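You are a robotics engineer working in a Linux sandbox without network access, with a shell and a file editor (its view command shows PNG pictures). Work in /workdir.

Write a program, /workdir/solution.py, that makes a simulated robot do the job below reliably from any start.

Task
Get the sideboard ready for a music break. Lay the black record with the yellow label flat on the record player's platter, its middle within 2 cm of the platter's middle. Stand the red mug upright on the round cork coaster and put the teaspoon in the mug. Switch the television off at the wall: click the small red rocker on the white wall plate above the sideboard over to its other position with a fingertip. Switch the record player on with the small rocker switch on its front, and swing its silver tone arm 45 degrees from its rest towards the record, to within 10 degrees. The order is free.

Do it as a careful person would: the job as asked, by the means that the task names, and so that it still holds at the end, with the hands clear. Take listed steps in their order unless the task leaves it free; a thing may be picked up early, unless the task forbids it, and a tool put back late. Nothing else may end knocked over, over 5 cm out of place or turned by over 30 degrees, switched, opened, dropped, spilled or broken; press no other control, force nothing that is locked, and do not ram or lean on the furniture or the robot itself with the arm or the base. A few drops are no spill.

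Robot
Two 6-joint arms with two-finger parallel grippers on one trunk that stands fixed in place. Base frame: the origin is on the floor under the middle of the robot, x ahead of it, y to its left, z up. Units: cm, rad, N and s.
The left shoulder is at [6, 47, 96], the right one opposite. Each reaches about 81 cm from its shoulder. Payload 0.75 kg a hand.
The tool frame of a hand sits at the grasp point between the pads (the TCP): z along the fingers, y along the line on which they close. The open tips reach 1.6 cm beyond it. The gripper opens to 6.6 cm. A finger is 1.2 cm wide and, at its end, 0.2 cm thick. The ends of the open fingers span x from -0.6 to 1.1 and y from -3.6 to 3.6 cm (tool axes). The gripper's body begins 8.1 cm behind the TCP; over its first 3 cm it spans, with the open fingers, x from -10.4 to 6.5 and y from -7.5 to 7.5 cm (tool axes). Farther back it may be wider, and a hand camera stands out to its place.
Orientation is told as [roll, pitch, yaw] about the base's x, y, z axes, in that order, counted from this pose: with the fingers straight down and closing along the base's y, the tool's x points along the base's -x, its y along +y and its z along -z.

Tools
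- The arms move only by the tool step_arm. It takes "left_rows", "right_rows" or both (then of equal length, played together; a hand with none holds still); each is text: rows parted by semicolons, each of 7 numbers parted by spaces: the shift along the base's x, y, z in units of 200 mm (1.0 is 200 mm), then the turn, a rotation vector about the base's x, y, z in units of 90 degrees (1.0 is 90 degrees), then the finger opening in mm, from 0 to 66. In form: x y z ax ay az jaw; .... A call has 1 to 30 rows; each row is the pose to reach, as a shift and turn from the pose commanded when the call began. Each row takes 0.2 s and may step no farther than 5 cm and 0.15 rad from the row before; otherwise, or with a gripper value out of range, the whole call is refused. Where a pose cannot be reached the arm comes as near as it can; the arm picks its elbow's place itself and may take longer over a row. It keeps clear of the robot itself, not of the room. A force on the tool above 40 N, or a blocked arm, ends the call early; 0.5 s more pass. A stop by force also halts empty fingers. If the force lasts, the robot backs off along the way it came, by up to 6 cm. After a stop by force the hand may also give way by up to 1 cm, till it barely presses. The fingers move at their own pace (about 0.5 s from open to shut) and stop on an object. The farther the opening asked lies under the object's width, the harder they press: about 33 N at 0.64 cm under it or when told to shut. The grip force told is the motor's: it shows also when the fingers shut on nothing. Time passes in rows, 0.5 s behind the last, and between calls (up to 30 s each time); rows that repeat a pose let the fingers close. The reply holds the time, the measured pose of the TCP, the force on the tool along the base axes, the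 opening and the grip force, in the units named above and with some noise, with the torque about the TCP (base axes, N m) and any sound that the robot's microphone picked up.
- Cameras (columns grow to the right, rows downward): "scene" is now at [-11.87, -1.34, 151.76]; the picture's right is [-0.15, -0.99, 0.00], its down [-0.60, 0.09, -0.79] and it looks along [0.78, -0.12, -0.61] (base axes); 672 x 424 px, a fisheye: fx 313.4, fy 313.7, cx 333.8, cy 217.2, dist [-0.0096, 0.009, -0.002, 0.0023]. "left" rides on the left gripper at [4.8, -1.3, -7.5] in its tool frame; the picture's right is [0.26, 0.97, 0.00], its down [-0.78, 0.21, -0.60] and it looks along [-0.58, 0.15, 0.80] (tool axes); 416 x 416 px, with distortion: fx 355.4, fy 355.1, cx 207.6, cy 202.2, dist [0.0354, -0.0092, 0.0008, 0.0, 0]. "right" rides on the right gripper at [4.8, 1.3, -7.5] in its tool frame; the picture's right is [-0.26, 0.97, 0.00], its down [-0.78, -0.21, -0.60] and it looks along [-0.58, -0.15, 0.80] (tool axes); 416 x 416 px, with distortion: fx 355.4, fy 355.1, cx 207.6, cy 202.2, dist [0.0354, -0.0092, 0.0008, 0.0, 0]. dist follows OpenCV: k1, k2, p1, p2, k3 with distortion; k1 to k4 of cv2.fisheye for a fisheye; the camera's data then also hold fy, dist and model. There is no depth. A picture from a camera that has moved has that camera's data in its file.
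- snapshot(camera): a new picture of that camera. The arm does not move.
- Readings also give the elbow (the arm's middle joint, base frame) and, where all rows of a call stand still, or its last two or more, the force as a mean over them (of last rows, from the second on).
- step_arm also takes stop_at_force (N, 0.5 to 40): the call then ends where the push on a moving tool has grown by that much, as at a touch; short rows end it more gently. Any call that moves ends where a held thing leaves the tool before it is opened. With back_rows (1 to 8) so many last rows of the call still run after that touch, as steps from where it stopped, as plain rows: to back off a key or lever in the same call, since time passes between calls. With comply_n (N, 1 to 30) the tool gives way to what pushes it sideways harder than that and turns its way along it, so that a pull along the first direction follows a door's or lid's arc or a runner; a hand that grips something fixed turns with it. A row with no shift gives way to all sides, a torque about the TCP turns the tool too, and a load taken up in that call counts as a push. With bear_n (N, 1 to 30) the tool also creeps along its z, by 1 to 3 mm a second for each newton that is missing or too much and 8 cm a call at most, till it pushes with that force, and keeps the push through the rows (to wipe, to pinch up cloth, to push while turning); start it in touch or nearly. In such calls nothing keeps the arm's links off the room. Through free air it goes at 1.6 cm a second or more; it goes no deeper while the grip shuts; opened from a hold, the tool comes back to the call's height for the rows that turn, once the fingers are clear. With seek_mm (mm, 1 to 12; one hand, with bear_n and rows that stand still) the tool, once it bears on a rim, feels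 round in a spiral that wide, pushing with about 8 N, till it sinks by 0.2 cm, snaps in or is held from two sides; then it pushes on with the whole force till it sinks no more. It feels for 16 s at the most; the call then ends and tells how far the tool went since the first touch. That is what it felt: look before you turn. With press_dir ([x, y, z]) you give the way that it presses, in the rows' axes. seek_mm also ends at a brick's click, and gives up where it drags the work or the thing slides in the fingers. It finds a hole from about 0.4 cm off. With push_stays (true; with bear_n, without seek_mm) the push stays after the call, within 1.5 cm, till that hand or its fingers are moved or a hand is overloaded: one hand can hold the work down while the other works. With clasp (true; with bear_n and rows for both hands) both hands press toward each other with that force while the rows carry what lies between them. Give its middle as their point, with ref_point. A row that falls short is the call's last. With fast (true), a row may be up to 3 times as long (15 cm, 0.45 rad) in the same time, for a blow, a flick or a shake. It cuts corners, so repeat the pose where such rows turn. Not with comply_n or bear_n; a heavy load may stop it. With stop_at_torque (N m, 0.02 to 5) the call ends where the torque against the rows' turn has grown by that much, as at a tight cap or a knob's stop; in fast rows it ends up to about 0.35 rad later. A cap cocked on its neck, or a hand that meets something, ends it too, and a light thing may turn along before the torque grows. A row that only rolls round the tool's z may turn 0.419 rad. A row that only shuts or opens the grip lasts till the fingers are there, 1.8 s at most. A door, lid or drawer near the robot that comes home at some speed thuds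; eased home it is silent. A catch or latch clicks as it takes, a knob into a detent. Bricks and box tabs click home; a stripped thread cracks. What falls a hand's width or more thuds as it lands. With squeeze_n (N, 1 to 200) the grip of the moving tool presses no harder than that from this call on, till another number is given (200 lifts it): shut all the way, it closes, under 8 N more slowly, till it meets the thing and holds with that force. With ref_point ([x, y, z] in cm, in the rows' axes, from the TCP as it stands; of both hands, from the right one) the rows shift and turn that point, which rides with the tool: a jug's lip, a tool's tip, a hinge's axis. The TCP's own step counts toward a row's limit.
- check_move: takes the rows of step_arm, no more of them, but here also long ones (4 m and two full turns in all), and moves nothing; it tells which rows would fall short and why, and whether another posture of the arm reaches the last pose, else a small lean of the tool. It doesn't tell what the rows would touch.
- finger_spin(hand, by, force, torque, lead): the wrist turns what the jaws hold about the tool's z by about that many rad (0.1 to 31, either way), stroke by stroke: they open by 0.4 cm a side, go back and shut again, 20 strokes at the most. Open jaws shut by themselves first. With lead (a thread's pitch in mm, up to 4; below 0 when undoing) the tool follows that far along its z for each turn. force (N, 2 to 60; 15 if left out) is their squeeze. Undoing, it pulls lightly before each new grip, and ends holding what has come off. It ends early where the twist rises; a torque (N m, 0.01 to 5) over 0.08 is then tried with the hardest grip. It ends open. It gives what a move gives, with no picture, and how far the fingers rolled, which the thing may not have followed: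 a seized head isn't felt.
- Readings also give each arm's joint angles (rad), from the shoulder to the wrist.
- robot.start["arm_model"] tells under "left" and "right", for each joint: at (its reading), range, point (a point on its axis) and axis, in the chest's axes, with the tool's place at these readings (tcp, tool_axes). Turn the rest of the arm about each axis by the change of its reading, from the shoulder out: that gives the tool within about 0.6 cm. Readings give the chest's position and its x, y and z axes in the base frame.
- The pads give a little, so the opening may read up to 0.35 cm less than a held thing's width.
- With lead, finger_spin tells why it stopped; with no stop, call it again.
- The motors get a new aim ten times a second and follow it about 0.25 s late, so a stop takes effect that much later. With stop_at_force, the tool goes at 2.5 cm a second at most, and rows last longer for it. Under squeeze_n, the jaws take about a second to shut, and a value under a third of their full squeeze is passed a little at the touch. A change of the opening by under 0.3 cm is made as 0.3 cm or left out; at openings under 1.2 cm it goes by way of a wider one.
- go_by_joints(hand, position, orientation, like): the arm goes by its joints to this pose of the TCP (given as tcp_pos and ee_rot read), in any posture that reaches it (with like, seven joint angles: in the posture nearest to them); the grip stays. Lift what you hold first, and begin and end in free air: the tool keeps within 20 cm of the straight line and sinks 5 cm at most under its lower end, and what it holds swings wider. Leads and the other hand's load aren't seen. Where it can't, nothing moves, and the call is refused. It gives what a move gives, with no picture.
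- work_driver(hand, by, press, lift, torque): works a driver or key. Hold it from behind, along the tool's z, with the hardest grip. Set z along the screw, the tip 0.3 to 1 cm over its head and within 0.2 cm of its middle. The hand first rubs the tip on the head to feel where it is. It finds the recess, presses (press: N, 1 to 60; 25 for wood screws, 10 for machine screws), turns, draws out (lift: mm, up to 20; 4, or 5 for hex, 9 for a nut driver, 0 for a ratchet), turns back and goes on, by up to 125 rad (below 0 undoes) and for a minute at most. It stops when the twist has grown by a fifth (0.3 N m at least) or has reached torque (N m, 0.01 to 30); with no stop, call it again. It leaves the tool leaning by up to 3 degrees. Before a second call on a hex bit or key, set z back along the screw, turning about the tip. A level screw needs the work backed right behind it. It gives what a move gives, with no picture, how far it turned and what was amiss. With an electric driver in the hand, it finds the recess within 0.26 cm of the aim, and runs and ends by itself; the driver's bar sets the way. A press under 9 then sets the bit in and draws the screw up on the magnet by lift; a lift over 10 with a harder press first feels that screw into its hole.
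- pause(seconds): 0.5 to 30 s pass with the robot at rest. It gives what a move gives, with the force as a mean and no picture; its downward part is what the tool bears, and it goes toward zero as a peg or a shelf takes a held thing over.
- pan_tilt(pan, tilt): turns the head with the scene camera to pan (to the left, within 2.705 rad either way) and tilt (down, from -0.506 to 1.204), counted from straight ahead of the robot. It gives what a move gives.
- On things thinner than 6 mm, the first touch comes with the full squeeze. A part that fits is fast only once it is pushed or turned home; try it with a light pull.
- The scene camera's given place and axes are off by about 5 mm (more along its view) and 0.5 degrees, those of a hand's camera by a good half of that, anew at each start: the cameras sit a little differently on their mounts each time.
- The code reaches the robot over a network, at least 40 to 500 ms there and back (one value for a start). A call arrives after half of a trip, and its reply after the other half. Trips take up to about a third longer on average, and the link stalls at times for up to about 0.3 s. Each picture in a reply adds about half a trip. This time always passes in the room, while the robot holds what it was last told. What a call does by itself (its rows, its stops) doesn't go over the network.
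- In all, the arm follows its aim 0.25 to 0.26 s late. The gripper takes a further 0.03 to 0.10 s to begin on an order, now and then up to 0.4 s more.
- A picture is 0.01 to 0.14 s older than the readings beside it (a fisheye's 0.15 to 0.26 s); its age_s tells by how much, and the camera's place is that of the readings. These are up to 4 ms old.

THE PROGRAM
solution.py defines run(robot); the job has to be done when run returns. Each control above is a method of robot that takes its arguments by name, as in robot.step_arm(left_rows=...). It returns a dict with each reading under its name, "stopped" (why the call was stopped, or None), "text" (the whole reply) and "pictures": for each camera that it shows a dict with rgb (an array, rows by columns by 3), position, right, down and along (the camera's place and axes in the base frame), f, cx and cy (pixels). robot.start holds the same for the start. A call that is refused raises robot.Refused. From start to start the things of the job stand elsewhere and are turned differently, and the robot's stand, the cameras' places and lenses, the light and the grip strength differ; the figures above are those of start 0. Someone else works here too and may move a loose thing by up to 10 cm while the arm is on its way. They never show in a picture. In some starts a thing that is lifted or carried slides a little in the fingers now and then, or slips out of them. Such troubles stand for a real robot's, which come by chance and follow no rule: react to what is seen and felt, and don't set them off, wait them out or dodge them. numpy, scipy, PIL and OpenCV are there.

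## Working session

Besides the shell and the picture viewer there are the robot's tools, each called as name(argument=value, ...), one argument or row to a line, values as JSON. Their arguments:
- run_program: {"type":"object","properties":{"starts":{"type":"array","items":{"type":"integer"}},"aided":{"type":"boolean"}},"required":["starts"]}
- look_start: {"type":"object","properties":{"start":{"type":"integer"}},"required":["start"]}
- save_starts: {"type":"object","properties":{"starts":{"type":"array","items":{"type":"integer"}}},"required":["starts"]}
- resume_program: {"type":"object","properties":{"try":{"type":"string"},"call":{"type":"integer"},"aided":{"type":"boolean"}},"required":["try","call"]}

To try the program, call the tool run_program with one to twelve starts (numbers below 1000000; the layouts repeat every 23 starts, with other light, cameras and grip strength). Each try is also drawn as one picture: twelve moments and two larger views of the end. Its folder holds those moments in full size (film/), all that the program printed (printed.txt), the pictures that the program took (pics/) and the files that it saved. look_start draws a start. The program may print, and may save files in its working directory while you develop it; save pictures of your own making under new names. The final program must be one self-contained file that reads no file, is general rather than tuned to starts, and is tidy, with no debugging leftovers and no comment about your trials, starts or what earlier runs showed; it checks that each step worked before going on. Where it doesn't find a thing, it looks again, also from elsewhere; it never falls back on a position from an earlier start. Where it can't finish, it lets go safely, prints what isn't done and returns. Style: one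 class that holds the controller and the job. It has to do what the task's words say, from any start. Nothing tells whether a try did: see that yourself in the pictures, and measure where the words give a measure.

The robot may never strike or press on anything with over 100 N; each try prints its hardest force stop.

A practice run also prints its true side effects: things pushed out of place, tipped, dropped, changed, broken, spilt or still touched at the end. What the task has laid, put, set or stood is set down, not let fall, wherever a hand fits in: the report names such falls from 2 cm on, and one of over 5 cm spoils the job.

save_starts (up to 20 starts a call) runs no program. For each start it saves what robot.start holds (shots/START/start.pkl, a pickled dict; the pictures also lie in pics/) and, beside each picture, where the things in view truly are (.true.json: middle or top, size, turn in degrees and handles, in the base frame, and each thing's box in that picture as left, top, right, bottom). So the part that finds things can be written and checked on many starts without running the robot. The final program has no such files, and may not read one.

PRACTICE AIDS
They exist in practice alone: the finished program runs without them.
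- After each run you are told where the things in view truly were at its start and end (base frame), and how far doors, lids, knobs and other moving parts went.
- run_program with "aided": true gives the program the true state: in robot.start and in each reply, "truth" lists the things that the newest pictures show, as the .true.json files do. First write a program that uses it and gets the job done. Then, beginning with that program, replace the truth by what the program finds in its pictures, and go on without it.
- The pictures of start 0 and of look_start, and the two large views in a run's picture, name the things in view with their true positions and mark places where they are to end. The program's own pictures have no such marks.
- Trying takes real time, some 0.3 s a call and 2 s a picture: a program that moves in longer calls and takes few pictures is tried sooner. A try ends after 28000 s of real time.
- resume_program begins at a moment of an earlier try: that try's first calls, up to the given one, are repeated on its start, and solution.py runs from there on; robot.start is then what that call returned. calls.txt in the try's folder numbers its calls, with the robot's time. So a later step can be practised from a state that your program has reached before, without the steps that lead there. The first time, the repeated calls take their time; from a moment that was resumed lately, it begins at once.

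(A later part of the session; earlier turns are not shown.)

```bash
cd /workdir/dev; wc -l a_head.py b_model.py c_move.py d_job.py tail_dev.py; cat d_job.py
```

```text
  461 a_head.py
  332 b_model.py
  277 c_move.py
  502 d_job.py
   70 tail_dev.py
 1642 total

    # ------------------------------------------------------------ finding the things

    def enter(self, view, name):
        """Finds a thing in a picture, along with what belongs to it."""
        if not self.find(view, name):
            return False
        if name == 'player':
            self.put('tone arm', frame(TONE_PIVOT), np.zeros(6), 'player')
            self.put('player rocker', frame(PLAYER_ROCKER), [0.05] * 3 + [0, ROCKER_THROW, 0], 'player')
        if name == 'record' and self.place(name)[2] > BOARD + 3 and self.miss('record') > 25:
            self.put('jar', self.pose(name), np.zeros(6))
        if name == 'mug':
            pose = self.pose(name)
            yaw, clearness = self.best_turn(view, pose, np.arange(0, 360, 5), view['classes']['red'], HANDLE_LINE,
                                            body=SHAPES[name][0])
            self.put(name, pose @ spin(2, yaw), [0.4, 0.4, 0, 0, 0, 0])
            view['handle hidden'] = clearness < 0.08
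        return True

    def best_turn(self, view, pose, yaws, image, points, beside=(), body=None, measure=np.mean):
        """The turn about a pose's z at which points are brightest in an image, against those beside them, and how much."""
        eye = self.place(view['camera'])

        def shown(points, yaw):
            world = apply(pose @ spin(2, yaw * DEG), points)
            pixels = self.pixels(view, world)
            seen = sample(view['free'], pixels) > 0.99
            if body:
                seen &= ~hidden_by(body['planes'] @ inverse(pose), 2 * world - eye, eye, 0.3)
            return np.where(seen, np.minimum(sample(image, pixels), 1), np.nan)

        scores = [measure(np.nan_to_num(shown(points, yaw) - np.max([shown(side, yaw) for side in beside] or [0], 0)))
                  for yaw in yaws]
        scores = ndimage.gaussian_filter1d(scores, 1)
        return yaws[np.argmax(scores)] * DEG, scores.max()

    def survey(self):
        """Parks the arms and takes a picture with the head camera."""
        for hand in HANDS:
            self.park(hand)
        view = self.snapshot('scene')
        self.learn(view)
        return view

    def search(self, *names):
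        """Finds things with the head camera, turned if need be, or else with the hands' cameras."""
        missing = names
        for pan, tilt in ((-0.15, 0.85), (0.35, 0.7), (-0.55, 0.7)):
            if missing:
                self.command('pan_tilt', pan=pan, tilt=tilt)
                view = self.survey()
                missing = [name for name in missing if not self.enter(view, name)]
        for y in (-37, -57, -17, 3) if 'player' in self.nodes and 'wall plate' in self.nodes else ():
            target = apply(self.pose('player'), (0, y, 0))
            if missing and any(self.viewpoints(hand, target, 42, ALL_ROUND, 'room') for hand in HANDS):
                view = self.view_of(target, 42, 'room', ALL_ROUND)
                missing = [name for name in missing if not self.enter(view, name)]
        if missing:
            self.ruled_out.clear()
            raise RuntimeError('cannot find the ' + ' or the '.join(missing))

    def use(self, hand):
        """Gets an arm ready: its fingers open and the other arm parked."""
        self.park(HANDS[hand == 'right'])
        self.set_jaws(hand, WIDE)

    def calibrate(self, hand):
        """Learns an arm's own errors from its fingers and a few landmarks."""
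        self.use(hand)
        self.park(hand)
        self.learn(self.snapshot(hand), [hand])
        options = [self.viewpoints(hand, apply(self.pose(name), point), 37, ALL_ROUND, name, least=7)
                   for name, point in (('player', (2, -4, 8)), ('record', (0, 0, 0))) if name in self.nodes]
        used, good = [], 0
        for found in [found for found in options if found] * 6:
            used.append(max(found, key=lambda o: o[0] + 0.6 * min([2] + [np.linalg.norm(o[1] - q) for q in used]))[1])
            self.travel(hand, used[-1])
            good += bool(self.look(hand))
            if good == 3:
                return self.calibrated.add(hand)
        raise RuntimeError(f'the {hand} camera cannot make out the player')

    def view_of(self, target, distance, owner, sights):
        """Takes a picture of a point with a hand's camera, from a side not tried before."""
        for hand in sorted(HANDS, key=lambda h: np.linalg.norm(target - SHOULDER[h])):
            options = self.viewpoints(hand, target, distance, sights, owner)
            if options:
                break
        else:
            raise RuntimeError(f'neither hand can get a view of the {owner}')
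        self.use(hand)
        tried = self.tried_views.setdefault(owner, [])
        tried.append(max(options, key=lambda o: o[0] - 0.15 * np.linalg.norm(o[1] - self.joints[hand])
                         - sum(np.linalg.norm(o[1] - q) < 0.7 for q in tried))[1])
        self.travel(hand, tried[-1])
        view = self.snapshot(hand)
        self.learn(view, [name for name in LANDMARKS if name != owner])
        return view

    def inspect(self, name, sights=ALL_ROUND):
        """Measures a loose thing from close by, and returns the picture."""
        for attempt in range(6):
            if name not in self.nodes:
                self.search(name)
            place = self.place(name)
            view = self.view_of(place + UP * (MUG_HEIGHT - 2) * (name == 'mug'), 30, name, sights)
            if self.enter(view, name) and (sights is ABOVE or not view.get('handle hidden')):
                self.measured[name] = self.pose(name)
                return view
            if attempt:
                self.ruled_out.setdefault(name, []).append(place)
        raise RuntimeError(f'cannot make out the {name}')

    # ------------------------------------------------------------ carrying

    def ways_to_place(self, hand, name, support, held, near, margin):
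        """Ways to set down a thing held like this, as (score, tool poses, joints at their start), best first."""
        base, body, obstacles = self.pose(support), hand_points(JAWS_TO_LEAVE[name]), self.obstacles([name])
        around, load = self.obstacles([name, support]), hull_points(name, held)
        load = load[apply(inverse(held), load)[:, 2] > 0.5] if name == 'mug' else load[:0]
        ways = []
        for liking, stroke in placings(name, held, support):
            poses = [base @ pose for pose in stroke]
            rated = self.rate(hand, poses, obstacles, body[body[:, 2] < -0.5], 0.5 * margin, 0.4 * margin)
            if rated:
                room = min(gap(around, apply(pose, load)) for pose in poses) if len(load) else 1
                score = rated[0] + liking - 0.12 * np.linalg.norm(rated[1][0] - near) + min(room, 1)
                ways += [(score, poses, rated[1][0])] if room > 0.2 * margin else []
        return sorted(ways, key=lambda way: -way[0])

    def plan(self, name, support):
        """The best way to take a thing so that it can be set down: (hand, tool poses on it, joints), or None."""
        pose, obstacles, picks = self.pose(name), self.obstacles([name]), []
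        body = hand_points(JAWS_TO_TAKE[name])
        for hand, (liking, stroke) in itertools.product(HANDS, grasps(name)):
            rated = self.rate(hand, [pose @ p for p in stroke], obstacles, body[body[:, 2] < -0.5])
            if (rated and self.clearance(hand, rated[1][0], obstacles, hand_points(WIDE)) > 1
                    and (name != 'mug' or rated[1][-1][2] > BENT_ELBOW)):
                picks.append((rated[0] + liking, hand, stroke, rated[1][0]))
        plans, good, margin = [], 0, 1.3 if support == 'free spot' else 1.0
        for score, hand, stroke, joints in sorted(picks, key=lambda pick: -pick[0]):
            ways = self.ways_to_place(hand, name, support, in_hand(name, stroke[-1]), joints, margin)
            plans += [(score + way[0], hand, stroke, joints, way[1]) for way in ways[:2]]
            good += bool(ways)
            if good == 25:
                break
        plans.sort(key=lambda plan: -plan[0])
        for _, hand, stroke, joints, placing in plans[:16]:
            lifted = self.joints_for(hand, raised(pose @ stroke[-1], LIFT[name]), joints)
            if lifted is not None and self.low_way(hand, name, in_hand(name, stroke[-1]), lifted, placing, 0.7):
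                return hand, stroke, joints
        return plans[0][1:4] if plans else None

    def pick(self, name, hand, stroke, joints):
        """Goes to a thing, looks whether it is still there, takes it and lifts it."""
        self.use(hand)
        self.travel(hand, joints)
        self.loosen(name, [0.3, 0.3, 0.25 * (name == 'mug'), 0, 0, 0.02 * (name == 'spoon')])
        there = name in self.look(hand, name)
        if there:
            self.set_jaws(hand, JAWS_TO_TAKE[name])
            self.settle(hand, self.pose(name) @ stroke[1])
        if not (there and self.in_sight(hand, name)):
            raise RuntimeError(f'the {name} is no longer where it was')
        grip = self.pose(name) @ stroke[2]
        if self.glide(hand, grip, step=0.6, touch=True) > 0.9:
            raise RuntimeError(f'something is in the way at the {name}')
        self.glide(hand, self.pose(hand), touch=True)           # eases the fingertips off what they touch
        self.set_jaws(hand, 0)
        self.held[hand], self.taken_from = name, (grip, self.place(name)[2])
        self.put(name, in_hand(name, inverse(self.pose(name)) @ self.pose(hand)), [0.25] * 3 + [2 * DEG] * 3, hand)
        self.settle(hand, raised(grip, LIFT[name]), within=0.5)
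        if not self.holds(hand, by_sight=True):
            raise RuntimeError(f'the {name} does not sit in the fingers')

    def in_sight(self, eye, name):
        """Whether a camera shows a thing about where the model has it."""
        view = self.snapshot(eye)
        return name in self.learn(view, (*LANDMARKS, name)) or self.match(view, [name])[2].get(name, 0) > 0.4

    def holds(self, hand, by_sight=False):
        """Whether a hand still has its load, and learns how it sits. The record is too thin to tell by width."""
        name = self.held[hand]
        least, most = HELD_WIDTH[name]
        if not least < self.opening[hand] < most:
            return False
        self.loosen(name, [0.4] * 3 + [4 * DEG] * 3)
        return any(self.in_sight(eye, name) for eye in (hand, 'scene')) or not (by_sight or name == 'record')

    def set_down(self, name, support, hand):
        """Takes the held thing to its place, lets go and draws back."""
        held = self.load_pose(hand)
        ways = self.ways_to_place(hand, name, support, held, self.joints[hand], margin=0.4)
        if not ways:
            raise RuntimeError(f'there is no way to set the {name} down')
        on_support = inverse(self.pose(support))
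        stroke = self.bring(hand, [way[1:] for way in ways[:12]])
        if not self.holds(hand):
            raise RuntimeError(f'the {name} has left the fingers')
        self.look('scene', name)
        slid = held @ inverse(self.load_pose(hand))
        above, near, end = [self.pose(support) @ on_support @ pose @ slid for pose in stroke]
        self.settle(hand, above, near)
        self.glide(hand, end, step=0.5, touch=True)
        self.release(hand, self.place(support)[2] + TOP_OF[support] if support in TOP_OF else None)
        if support == 'platter':                # the lower finger sinks away from under the rim
            self.glide(hand, end, step=0.5, touch=True)
        self.withdraw(hand, upward=name == 'mug')

    def release(self, hand, level=None):
        """Opens the fingers. The thing then stands at this level; without one it has to be found anew."""
        name, self.held[hand] = self.held[hand], None
        pose = self.pose(name)
        self.forget(name)
        if level is not None:
            self.put(name, frame((*pose[:2, 3], level)) @ spin(2, yaw_of(pose)), [0.6, 0.6, 0, 0, 0, 0])
        self.set_jaws(hand, JAWS_TO_LEAVE[name])

    def carry(self, name, support):
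        """Moves a thing that has just been measured; False where neither arm can."""
        plan = self.plan(name, support)
        if plan is not None:
            self.pick(name, *plan)
            self.set_down(name, support, plan[0])
        return plan is not None

    def free_spots(self, name):
        """Places where the sideboard is seen to be bare, first those that both arms reach well."""
        view, obstacles = self.survey(), self.obstacles([name, 'room'])
        bare = colour_classes(view['rgb'])['bare']
        places = apply(self.pose('player'), block(np.arange(-12, 17, 4), np.arange(-72, -20, 4), [0]))
        places = [place for place in places
                  if gap(obstacles, place + np.vstack([drum(4.5, 0.1, 9), drum(2, 0.1, 9)])) > 1.5
                  and sample(bare, self.pixels(view, place + np.vstack([ring(4.5, 0), ring(2, 0)]))).mean() > 0.9]
        return sorted(places, key=lambda place: max(np.linalg.norm(place - SHOULDER[hand]) for hand in HANDS))

    def set_aside(self, name, then):
        """Moves a thing to a free spot, such that it or another one can then be brought to its place."""
        node, places = self.nodes[name], self.free_spots(name)
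        for place, yaw in itertools.product(places[:6], (0, 90, 180, 270, 45, 135, 225, 315)):
            self.put('free spot', frame(place) @ spin(2, yaw * DEG), np.zeros(6))
            self.nodes[name] = self.nodes['free spot']
            helps = gap(self.obstacles([name, 'room']), hull_points(name, self.pose(name))) > 1
            helps = helps and self.plan(then, GOES_TO[then]) is not None
            self.nodes[name] = node
            if helps and self.carry(name, 'free spot'):
                return
        raise RuntimeError(f'neither arm can bring the {then} to the {GOES_TO[then]}')

    def best_stroke(self, options, opening, name):
        """Of (liking, tool poses, tag) the best for either hand: (hand, tag, joints at its start)."""
        obstacles, body, rated = self.obstacles([name]), hand_points(opening), []
        for easy in (0.4, 0.25):
            for (liking, stroke, tag), hand in itertools.product(options, () if rated else HANDS):
                entry = self.rate(hand, stroke, obstacles, body[body[:, 2] < -1], easy=easy)
                if entry and self.clearance(hand, entry[1][0], obstacles, hand_points(WIDE)) > 1:
                    rated.append((entry[0] + liking, hand, tag, entry[1][0]))
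        if not rated:
            raise RuntimeError(f'cannot reach the {name}')
        hand, tag, joints = max(rated, key=lambda entry: entry[0])[1:]
        self.use(hand)
        self.travel(hand, joints)
        self.look(hand)
        return hand, tag

    def push_record(self):
        """Slides the record to the platter's middle, with two fingertips against its rim."""
        def stroke(tilt, roll):
            goal = self.place('platter')
            start = np.r_[self.place('record')[:2], goal[2]]
            azimuth = np.arctan2(goal[1] - start[1], goal[0] - start[0])
            tool = pointing((0, 0, 0), 0, tilt * DEG, roll * DEG)
            pad = apply(tool, np.linspace(*finger(1, 0, FINGER[:2]).reshape(2, 4, 3), 20).reshape(-1, 3))
            level = pad[:, 2].min() + 0.85
            leading = pad[np.argmax(pad[:, 0] - 4 * abs(pad[:, 2] - level)), 0]
            touching = spin(2, azimuth) @ frame((-np.sqrt(RECORD_RADIUS ** 2 - 4) - leading, 0, 0.1 - level)) @ tool
            behind = frame(start - 1.3 * spin(2, azimuth)[:3, 0]) @ touching
            return [raised(backed(behind, 2), 4), raised(behind, 2), behind, frame(goal) @ touching]

        ways = itertools.product(range(-45, 66, 10), (0, 180))
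        hand, way = self.best_stroke([(0, stroke(*way), way) for way in ways], 4.0, 'record')
        _, above, behind, end = stroke(*way)
        self.set_jaws(hand, 4.0)
        self.settle(hand, above, behind)
        self.glide(hand, end, step=0.5)
        back = frame(1.2 * unit(behind[:3, 3] - end[:3, 3])) @ end
        self.glide(hand, back, raised(back, 5))
        self.set_jaws(hand, WIDE)
        self.put('record', self.pose('platter'), [0.6, 0.6, 0, 0, 0, 0])

    # ------------------------------------------------------------ tone arm and rockers

    def tone_arm_angle(self):
        """Measures how far the tone arm stands from its rest, toward the record."""
        view = self.view_of(apply(self.pose('player'), TONE_PIVOT + (-8, 3, 0)), 34, 'tone arm', ALL_ROUND)
        tube = block(np.arange(-12.5, -2.5, 0.5), (-0.15, 0, 0.15), [0.8])
        yaw, clearness = self.best_turn(view, self.pose('player') @ frame(TONE_PIVOT), np.arange(-60, 6, 0.5),
                                        2 * view['cues']['white'], tube, [tube + (0, side, 0) for side in (-1.1, 1.1)])
        if clearness < 0.16:
            raise RuntimeError('cannot make out the tone arm')
        self.nodes['tone arm'] = ('player', frame(TONE_PIVOT) @ spin(2, yaw))
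        return -yaw

    def swing_tone_arm(self, start):
        """Takes the tone arm lightly by its pin and leads it round."""
        def stroke(azimuth, tilt, roll):
            pins = [apply(self.pose('player') @ frame(TONE_PIVOT) @ spin(2, -angle), TONE_PIN + (0, 0, 0.2))
                    for angle in np.linspace(start, TONE_GOAL, 7)]
            arc = [backed(pointing(pin, azimuth * DEG, tilt * DEG, roll * DEG), TIP - 0.7) for pin in pins]
            return [raised(backed(arc[0], 4), 2), raised(arc[0], 2), *arc, raised(backed(arc[-1], 3), 5)]

        ways = itertools.product(range(-90, 91, 15), (15, 30, 45), (0, 180))
        hand, way = self.best_stroke([(-0.01 * way[1], stroke(*way), way) for way in ways], 3.0, 'tone arm')
        _, near, pin, *arc, _ = stroke(*way)
        self.set_jaws(hand, 3.0)
        self.settle(hand, near)
        self.settle(hand, pin)
        self.set_jaws(hand, 0, squeeze=12)
        if not 0.4 < self.opening[hand] < 1.2:
            raise RuntimeError("the fingers missed the tone arm's pin")
        self.glide(hand, *arc)
        self.nodes['tone arm'] = ('player', frame(TONE_PIVOT) @ spin(2, -TONE_GOAL))
        self.set_jaws(hand, 2.6)
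        self.withdraw(hand)

    def rocker_lean(self, name):
        """Measures from the side how a rocker leans: above zero where its lower half stands out."""
        view = self.view_of(self.place(name), 20, name, ASIDE)
        parent, seat = self.nodes[name]

        def fit(lean):
            self.put(name, frame(seat[:3, 3]) @ spin(1, lean), [0.1] * 3 + [0, 6 * DEG, 0], parent)
            errors, _, shares = self.match(view, [name])
            change = errors[self.slots[name]][4]
            return shares.get(name, 0) - abs(change), lean + change

        quality, lean = max(fit(side * ROCKER_THROW) for side in (1, 0, -1))
        fit(lean)
        if quality < 0.7 or not self.learn(view, [name]):
            raise RuntimeError(f'cannot make out how the {name} stands')
        return lean

    def press_rocker(self, name, side, force):
        """Presses the lower (1) or upper (-1) end of a rocker home with the shut fingertips."""
        def stroke(tool):
            seat = frame(self.place(name)) @ spin(2, yaw_of(self.pose(name)))
            tips = apply(tool, np.vstack([finger(jaw, 0, FINGER[:1]) for jaw in (1, -1)]))
            leading = np.average(tips, 0, np.exp(8 * tips[:, 0]))
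            end = apply(spin(1, side * ROCKER_THROW), (ROCKER[:, 0].min(), 0, -side * 0.8 * ROCKER[:, 2].max()))
            near, close, touching = (seat @ frame(end - leading - (short, 0, 0)) @ tool for short in (1.8, 0.4, 0))
            return [raised(backed(near, 2), 2), near, close, touching]

        def rake(tool):
            """The angle by which the fingers' upper side leans away from the rocker."""
            tips, roots = (apply(tool, np.vstack([finger(jaw, 0, FINGER[k:k + 1]) for jaw in (1, -1)])) for k in (0, 4))
            return np.arctan2(tips[:, 0] - roots[:, 0], roots[:, 2] - tips[:, 2]).min()

        tools = [pointing((0, 0, 0), *np.array(way) * DEG)
                 for way in itertools.product(range(-45, 46, 15), (35, 38, 45, 55, 65, 75), (0, 90, 180, -90))]
        options = [(20 * min(rake(tool), 24 * DEG) + tool[0, 2], stroke(tool), tool) for tool in tools]
        hand, tool = self.best_stroke(options, 0, name)
        away, near, close, touching = stroke(tool)
        self.set_jaws(hand, 0)
        self.settle(hand, near)
        try:
            self.glide(hand, close, step=0.4)
            self.press(hand, unit(touching[:3, 3] - near[:3, 3]), 2.4, force)
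        finally:
            self.glide(hand, near)
            self.glide(hand, away)
            self.set_jaws(hand, WIDE)

    # ------------------------------------------------------------ the job
    # Each chore looks first. It returns True if all is as it should be, and else does the next move.

    def find_things(self):
        self.search(*[name for name in ('player', 'wall plate', 'record', 'radio') if name not in self.nodes])
        view = self.survey()
        for name in ('mug', 'coaster', 'spoon'):
            self.enter(view, name)
        for hand in reversed(HANDS):
            if hand not in self.calibrated:
                self.calibrate(hand)
        return True

    def lay_record(self):
        self.inspect('record')
        on_platter = self.miss('record') < 7 and abs(self.place('record')[2] - self.place('platter')[2]) < 1.2
        if on_platter and self.miss('record') < 1.2:
            return True
        if on_platter:
            self.push_record()
        elif not self.carry('record', 'platter'):
            self.inspect('mug')
            self.set_aside('mug', then='record')

    def stand_mug(self):
        if 'coaster' not in self.measured:
            self.inspect('coaster')
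        view = self.inspect('mug', ABOVE if 'mug' in self.nodes and self.miss('mug') < 3 else ALL_ROUND)
        if self.miss('mug') < 8 and not self.enter(view, 'coaster'):    # it shows nowhere, so the mug hides it
            self.put('coaster', self.measured['coaster'], [0.3, 0.3, 0, 0, 0, 0])
        self.measured['coaster'] = self.pose('coaster')
        if self.miss('mug') < 1.7:
            return True
        if not self.carry('mug', 'coaster'):
            self.set_aside('mug', then='mug')

    def spoon_shows(self):
        """Measures the mug from above, and tells whether a grey handle stands out over its rim."""
        view = self.inspect('mug', ABOVE)
        grey = view['classes']['metal'] * (1 - view['classes']['brown'])
        _, clearness = self.best_turn(view, self.pose('mug'), np.arange(0, 360, 2), grey, SPOON_IN_MUG,
                                      [SPOON_IN_MUG + (0, side, 0) for side in (-1.25, 1.25)],
                                      measure=lambda contrasts: np.percentile(contrasts, 25))
        return clearness > 0.5

    def put_spoon_in(self):
        if 'spoon' in self.nodes:
            self.inspect('mug', ABOVE)
        elif self.spoon_shows() or self.spoon_shows():
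            return True
        if 'coaster' in self.nodes and self.miss('mug') > 2.2:
            self.stand_mug()
        else:
            self.inspect('spoon')
            if not self.carry('spoon', 'mug'):
                self.set_aside('spoon', then='spoon')

    def set_tone_arm(self):
        angle = self.tone_arm_angle()
        if abs(angle - TONE_GOAL) < 6 * DEG:
            return True
        self.swing_tone_arm(angle)

    def switch(self, name):
        lean = self.rocker_lean(name)
        side = self.first_side.setdefault(name, np.sign(lean))
        if side * lean < -0.75 * ROCKER_THROW:
            return True
        self.presses[name] = self.presses.get(name, 0) + 1
        self.press_rocker(name, side, min(8 + 3 * self.presses[name], 17))

    def recover(self):
        """After trouble: what is still held goes back to where it was taken, and the hands draw clear."""
        for hand, name in list(self.held.items()):
            if name:
                grip, level = self.taken_from
                above = raised(grip, LIFT[name])
                near = np.linalg.norm(self.place(hand) - above[:3, 3]) < 6
                if self.holds(hand) or (near and name == 'record'):
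                    posture = self.joints_for(hand, above, self.joints[hand])
                    if not near and posture is not None:
                        self.bring(hand, [([above, grip], posture)])
                    self.glide(hand, above, grip, touch=True)
                    self.release(hand, level)
                else:
                    self.release(hand)
            if self.jaws[hand] != WIDE:
                self.set_jaws(hand, max(self.jaws[hand], 2.6))
                self.withdraw(hand, upward=name == 'mug')

    def see_through(self, chore, tries=12):
        """Repeats a chore till it is seen to be done; returns the last trouble if it never is."""
        troubles = ['it did not come right']
        for _ in range(tries):
            try:
                self.recover()
                if chore():
                    return None
            except (RuntimeError, self.robot.Refused) as error:
                troubles.append(str(error))
                print('Trouble:', error)
                if troubles.count(str(error)) == 6:
                    break
        return troubles[-1]

    def work(self):
        loose = {'lay the record on the platter': self.lay_record,
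                 'stand the mug on the coaster': self.stand_mug,
                 'put the teaspoon in the mug': self.put_spoon_in}
        television = {'switch the television off': lambda: self.switch('wall rocker')}
        player = {'swing the tone arm': self.set_tone_arm,
                  'switch the player on': lambda: self.switch('player rocker')}
        undone = dict.fromkeys({**loose, **television, **player}, self.see_through(self.find_things))

        def do(chores):
            undone.update({text: self.see_through(chore) for text, chore in chores.items()})

        if not any(undone.values()):
            do(loose)
            do(television)
            do(loose)                           # nothing may have been disturbed meanwhile
            if undone['lay the record on the platter']:
                undone.update(dict.fromkeys(player, 'the record has to lie on the platter first'))
            else:
                do(player)
        self.see_through(lambda: bool(self.survey()))
        for text, trouble in undone.items():
            if trouble:
                print(f'Not done: {text} ({trouble}).')
```

```bash
cd /workdir/dev; cat c_move.py
```

```text
    # ------------------------------------------------------------ planning

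    def tool_at(self, hand, joints):
        """True poses of the wrist's root and the tool at these joint readings."""
        base, play = self.arm_base(hand, self.errors), self.errors[self.slots[hand + ' play']]
        elbow, wrist, tool = links(hand, joints + self.errors[self.slots[hand + ' joints']])
        return base @ elbow, base @ wrist, base @ tool @ frame(play[:3], play[3:])

    def joints_for(self, hand, pose, near=None):
        """The joint readings that give a true tool pose: all of them, or the one nearest to near."""
        play = self.errors[self.slots[hand + ' play']]
        pose = inverse(self.arm_base(hand, self.errors)) @ pose @ inverse(frame(play[:3], play[3:]))
        found = [wrap(joints - self.errors[self.slots[hand + ' joints']]) for joints in postures(hand, pose)]
        found = [joints for joints in found if (joints > JOINT_LOW).all() and (joints < JOINT_HIGH).all()]
        if near is None:
            return found
        return min(found, key=lambda joints: abs(joints - near).sum(), default=None)

    def obstacles(self, without=()):
        """All planes of the standing solids, and the row at which each solid begins."""
        carried = [name for name, (parent, _) in self.nodes.items() if parent in HANDS]
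        planes = [planes for _, planes in self.solids([*without, *carried])]
        return np.vstack(planes), np.cumsum([0] + [len(p) for p in planes[:-1]])

    def load_pose(self, hand):
        """The pose of what a hand carries, in its tool frame."""
        return inverse(self.pose(hand)) @ self.pose(self.held[hand])

    def clearance(self, hand, joints, obstacles, body):
        """How far the forearm and the points that ride on the tool keep from the obstacles."""
        elbow, wrist, tool = self.tool_at(hand, joints)
        forearm = np.linspace(elbow[:3, 3], wrist[:3, 3], 6)[1:]
        return min(gap(obstacles, apply(tool, body)), gap(obstacles, forearm) - 4.5)

    def rate(self, hand, stroke, obstacles, body, least=0.5, easy=0.4, start=None):
        """Rates a straight stroke through some poses, from any posture or from start: (score, joints along it).

        None if it leaves less room than least or less comfort than easy.
        """
        best = None
        for joints in self.joints_for(hand, stroke[0]) if start is None else [start]:
            path = [joints]
            for pose in stroke[1:]:
                joints = self.joints_for(hand, pose, joints)
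                if joints is None or abs(joints - path[-1]).max() > 0.9 or joints[4] * path[-1][4] < 0:
                    break
                path.append(joints)
            else:
                score = min(map(comfort, path)) - 0.05 * abs(path[0][[3, 5]]).sum()
                if min(map(comfort, path)) > easy and (best is None or score > best[0]):
                    best = score, path
        if best is None:
            return None
        spare = 2.5
        for joints in best[1]:
            spare = min(spare, self.clearance(hand, joints, obstacles, body) - least)
            if spare < 0:
                return None
        return best[0] + spare / 2, best[1]

    def way_is_clear(self, hand, start, goal, obstacles, body, margin):
        """Whether the arm may go straight by its joints; near the ends it may be as close as they are."""
        path = np.linspace(start, goal, int(abs(goal - start) @ [16, 16, 12, 4, 6, 4]) + 3)
        tools = np.array([self.tool_at(hand, joints)[2] for joints in path])
        if self.held[hand] in ('mug', 'record'):
            if (tools[:, 2, :3] @ self.load_pose(hand)[:3, 2]).min() < np.cos(42 * DEG):
                return False
        room = np.array([self.clearance(hand, joints, obstacles, body) for joints in path])
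        needed = [room[end] - 0.5 + 0.1 * np.linalg.norm(tools[:, :3, 3] - tools[end, :3, 3], axis=1) for end in (0, -1)]
        return (room >= np.minimum(margin, np.minimum(*needed))).all()

    def routes(self, hand, goal, margin):
        """Clear ways to a posture, as lists of postures, the short ones first."""
        start, obstacles = self.joints[hand], self.obstacles()
        body = hand_points(self.opening[hand])
        if self.held[hand]:
            body = np.vstack([body, hull_points(self.held[hand], self.load_pose(hand))])
        stops = [start, goal]
        for end, (rise, inward) in itertools.product((start, goal), ((6, 0), (12, 5), (20, 12), (8, 14))):
            pose = self.tool_at(hand, end)[2]
            pose[:3, 3] += rise * UP + inward * unit((SHOULDER[hand] - pose[:3, 3]) * (1, 1, 0))
            stops.append(self.joints_for(hand, pose, end))
        stops += [(a + b) / 2 - (0, 0.15, 0, 0, 0, 0) for a, b in zip(stops[2:6], stops[6:]) if a is not None and b is not None]
        for share, rise in itertools.product((0.25, 0.5, 0.75), (2, 8)):
            between = line(raised(self.pose(hand), rise), raised(self.tool_at(hand, goal)[2], rise))
            stops += self.joints_for(hand, between[int(share * len(between))])
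        stops = stops[:2] + [q for q in stops[2:] + [PARKED[hand]]
                             if q is not None and self.clearance(hand, q, obstacles, body) > margin]
        ways = [(0, *middle, 1) for count in range(4) for middle in itertools.permutations(range(2, len(stops)), count)]
        cost = np.array([[0.6 + np.linalg.norm((a - b) * (2, 2, 2, 1, 1, 1)) for b in stops] for a in stops])
        if self.held[hand]:                     # a load is carried low
            cost += 0.1 * np.maximum([links(hand, q)[2][2, 3] - self.place(hand)[2] for q in stops], 0)
        clear = {}
        for way in sorted(ways, key=lambda way: cost[way[:-1], way[1:]].sum()):
            legs = list(zip(way, way[1:]))
            if all(clear.get(leg, True) for leg in legs):
                for a, b in legs:
                    if (a, b) not in clear:
                        clear[a, b] = self.way_is_clear(hand, stops[a], stops[b], obstacles, body, margin)
                if all(clear[leg] for leg in legs):
                    yield [stops[k] for k in way[1:]]

    def low_way(self, hand, name, held, start, stroke, margin):
        """Tool poses that lead a load low over the sideboard, from a posture to just short of a stroke; or None."""
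        if name not in LEADS:
            return None
        lead, obstacles = held @ LEADS[name], self.obstacles([name])
        body = np.vstack([hand_points(1.0), hull_points(name, held)])
        first, last = self.tool_at(hand, start)[2] @ lead, stroke[0] @ lead
        ends, ways = np.array([first[:3, 3], last[:3, 3]]), []
        for haste, via in itertools.product((1, 3), ends.mean(0) + block(*[np.arange(-12, 13, 4)] * 2, [0])):
            inward = via[0] - ends[:, 0].min()
            detour = np.linalg.norm((ends - via)[:, :2], axis=1).sum() - np.linalg.norm(np.diff(ends[:, :2], axis=0))
            if inward >= 0 and detour < 12:
                poses = [pose @ inverse(lead) for pose in track(first, via, last, haste)]
                rated = self.rate(hand, poses, obstacles, body, 0.8 * margin, 0.4 * margin, start)
                if rated and self.rate(hand, stroke, obstacles, body, -np.inf, 0.4 * margin, rated[1][-1]):
                    ways.append((rated[0] + 0.04 * min(inward, 8) - 0.03 * detour - 0.1 * haste, poses[:-1]))
        return max(ways, key=lambda way: way[0])[1] if ways else None

    def viewpoints(self, hand, target, distance, sights, owner, least=4.0):
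        """Rated postures from which a hand's camera sees a point above the fingertips.

        sights are the (azimuth, tilt) pairs along which it may look.
        """
        obstacles, body = self.obstacles(), hand_points(WIDE)
        to_tool = inverse(self.nodes[hand + ' camera'][1] @ spin(0, 11 * DEG))
        found = []
        for azimuth, tilt in sights:
            camera = backed(pointing(target, azimuth * DEG, tilt * DEG), distance)
            if self.visible(np.array([target]), camera[:3, 3], owner, 1.5)[0]:
                for roll in np.arange(0, 360, 30) * DEG:
                    rated = self.rate(hand, [camera @ spin(2, roll) @ to_tool], obstacles, body, least)
                    found += [(rated[0] - 0.004 * tilt, rated[1][0])] if rated else []
        return found

    # ------------------------------------------------------------ moving

    def command(self, call, **arguments):
        reply = getattr(self.robot, call)(**arguments)
        self.take_readings(reply)
        return reply

    def step(self, hand, rows, **options):
        text = '; '.join(' '.join(f'{value:.5f}' for value in (*row, 10 * self.jaws[hand])) for row in rows)
        return self.command('step_arm', **{hand + '_rows': text}, **options)

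    def aim_for(self, hand, joints, heading):
        """The command that brings the joints to these angles when they come this way."""
        forward, backward = lags(hand, joints) + self.extra_lags[hand]
        return joints - (forward + backward + heading * (forward - backward)) / 2

    def note_motion(self, hand, aim, heading, free, may_stop=False):
        """Keeps a move's aim, which a stop sets to where the arm is. In free air the rest of the lag is learnt."""
        stopped = self.reply['stopped']
        if stopped:
            aim, heading = self.aim_for(hand, self.joints[hand], 0), np.zeros(6)
        elif free:
            left_over = self.aim_for(hand, self.joints[hand], heading) - aim
            shares = np.array([1 + heading, 1 - heading]) / 2
            self.extra_lags[hand] = np.clip(self.extra_lags[hand] + shares * left_over, -DEG, DEG)
        self.aim[hand], self.heading[hand] = aim, heading
        if stopped and not may_stop:
            raise RuntimeError(f'the {hand} arm was {stopped}')

    def go_by_joints(self, hand, goal):
        """One straight leg in joint space, halved where the tool would swing far off the line or it is refused."""
        start = self.joints[hand]
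        track = np.array([links(hand, joints)[2][:3, 3] for joints in np.linspace(start, goal, 13)])
        if (np.linalg.norm(track - np.linspace(track[0], track[-1], 13), axis=1).max() < 15
                and track[:, 2].min() > min(track[[0, -1], 2]) - 3.5):
            heading = np.clip(self.heading[hand] + (goal - start) / (0.1 * DEG), -1, 1)
            self.extra_lags[hand] = np.zeros((2, 6))
            aim = np.clip(self.aim_for(hand, goal, heading), JOINT_LOW, JOINT_HIGH)
            pose = links(hand, aim)[2] @ spin(1, np.pi)
            try:
                self.command('go_by_joints', hand=hand, position=pose[:3, 3].tolist(),
                             orientation=Rotation.from_matrix(pose[:3, :3]).as_euler('xyz').tolist(),
                             like=np.insert(aim * JOINT_SIGN[hand], 2, 0).tolist())
                return self.note_motion(hand, aim, heading, free=True)
            except self.robot.Refused:
                if abs(goal - start).max() < 0.5:
                    raise
        self.go_by_joints(hand, (start + goal) / 2)
        self.go_by_joints(hand, goal)

    def travel(self, hand, goal):
        """Takes an arm through free air to a posture."""
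        for _ in range(4):
            if abs(goal - self.joints[hand]).max() < 2 * DEG:
                return
            for route in (route for margin in (3.0, 1.5) for route in itertools.islice(self.routes(hand, goal, margin), 5)):
                before = self.joints[hand]
                try:
                    for posture in route:
                        self.go_by_joints(hand, posture)
                    return
                except self.robot.Refused:
                    if abs(before - self.joints[hand]).max() > DEG:
                        break
            else:
                break
        raise RuntimeError(f'the {hand} arm finds no clear way')

    def glide(self, hand, *goals, step=1.0, touch=False):
        """Moves a tool along straight lines through true poses; returns how far short of the last it ends.

        With touch it may end against something.
        """
        poses = [self.pose(hand)]
        for goal in goals:
            poses += line(poses[-1], goal, step)
        joints, heading, aims = self.joints[hand], self.heading[hand], [links(hand, self.aim[hand])[2]]
        for pose in poses[1:]:
            wanted = self.joints_for(hand, pose, joints)
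            if wanted is None or abs(wanted - joints).max() > 0.8:
                raise RuntimeError(f'the {hand} arm cannot follow its line')
            joints, heading = wanted, np.clip(heading + (wanted - joints) / (0.1 * DEG), -1, 1)
            aim = self.aim_for(hand, joints, heading)
            aims += line(aims[-1], links(hand, aim)[2], 2.5)
        for first in range(0, len(aims) - 1, 30):
            rows = [[*(pose[:3, 3] - aims[first][:3, 3]) / 20, *turn_of(pose @ inverse(aims[first])) / (90 * DEG)]
                    for pose in aims[first + 1:first + 31]]
            if self.step(hand, rows)['stopped']:
                break
        self.note_motion(hand, aim, heading, free=not touch)
        return np.linalg.norm(self.place(hand) - goals[-1][:3, 3])

    def bring(self, hand, options):
        """Takes a load to the first it can of some (tool poses, posture at their start), and returns these poses.

        It goes low where it can, so that a slip does no harm.
        """
        for stroke, _ in options:
            way = self.low_way(hand, self.held[hand], self.load_pose(hand), self.joints[hand], stroke, margin=0.4)
            if way:
                self.settle(hand, *way)
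                return stroke
        self.travel(hand, options[0][1])
        return options[0][0]

    def press(self, hand, direction, distance, force):
        """Moves a tool's aim slowly on along a direction, till the push has grown by the force."""
        shifts = np.linspace(0, distance, 31)[1:, None] * direction
        self.step(hand, np.c_[shifts / 20, np.zeros((30, 3))], stop_at_force=force)
        aim = min(postures(hand, frame(shifts[-1]) @ links(hand, self.aim[hand])[2]),
                  key=lambda joints: abs(joints - self.aim[hand]).sum(), default=self.aim[hand])
        self.note_motion(hand, aim, self.heading[hand], free=False, may_stop=True)

    def settle(self, hand, *goals, within=0.25):
        """Glides to a pose in free air and corrects what friction and sag leave over."""
        short = self.glide(hand, *goals)
        for slack in (1, 1.5):
            if short > within * slack:
                short = self.glide(hand, goals[-1])

    def set_jaws(self, hand, opening, squeeze=200):
        """Opens or shuts the fingers; where a stop halts them, the hand has given way and they go on."""
        for _ in range(3 * (opening != self.jaws[hand])):
            self.jaws[hand] = opening
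            if not self.step(hand, np.zeros((1, 6)), squeeze_n=squeeze)['stopped']:
                break
            self.note_motion(hand, self.aim[hand], self.heading[hand], free=False, may_stop=True)

    def withdraw(self, hand, upward=False):
        """Draws a hand away from its work: upward if told or if it points down, else level and backward at first."""
        tool = self.pose(hand)
        if upward or tool[2, 2] < -np.cos(47 * DEG):
            self.glide(hand, raised(tool, 3), raised(backed(tool, 3), 5))
        else:
            back = frame(-4 * unit(tool[:3, 2] * (1, 1, 0))) @ raised(tool, 0.2)
            self.glide(hand, back, raised(backed(back, 2), 4))
        self.set_jaws(hand, WIDE)

    def park(self, hand):
        self.travel(hand, PARKED[hand])
```

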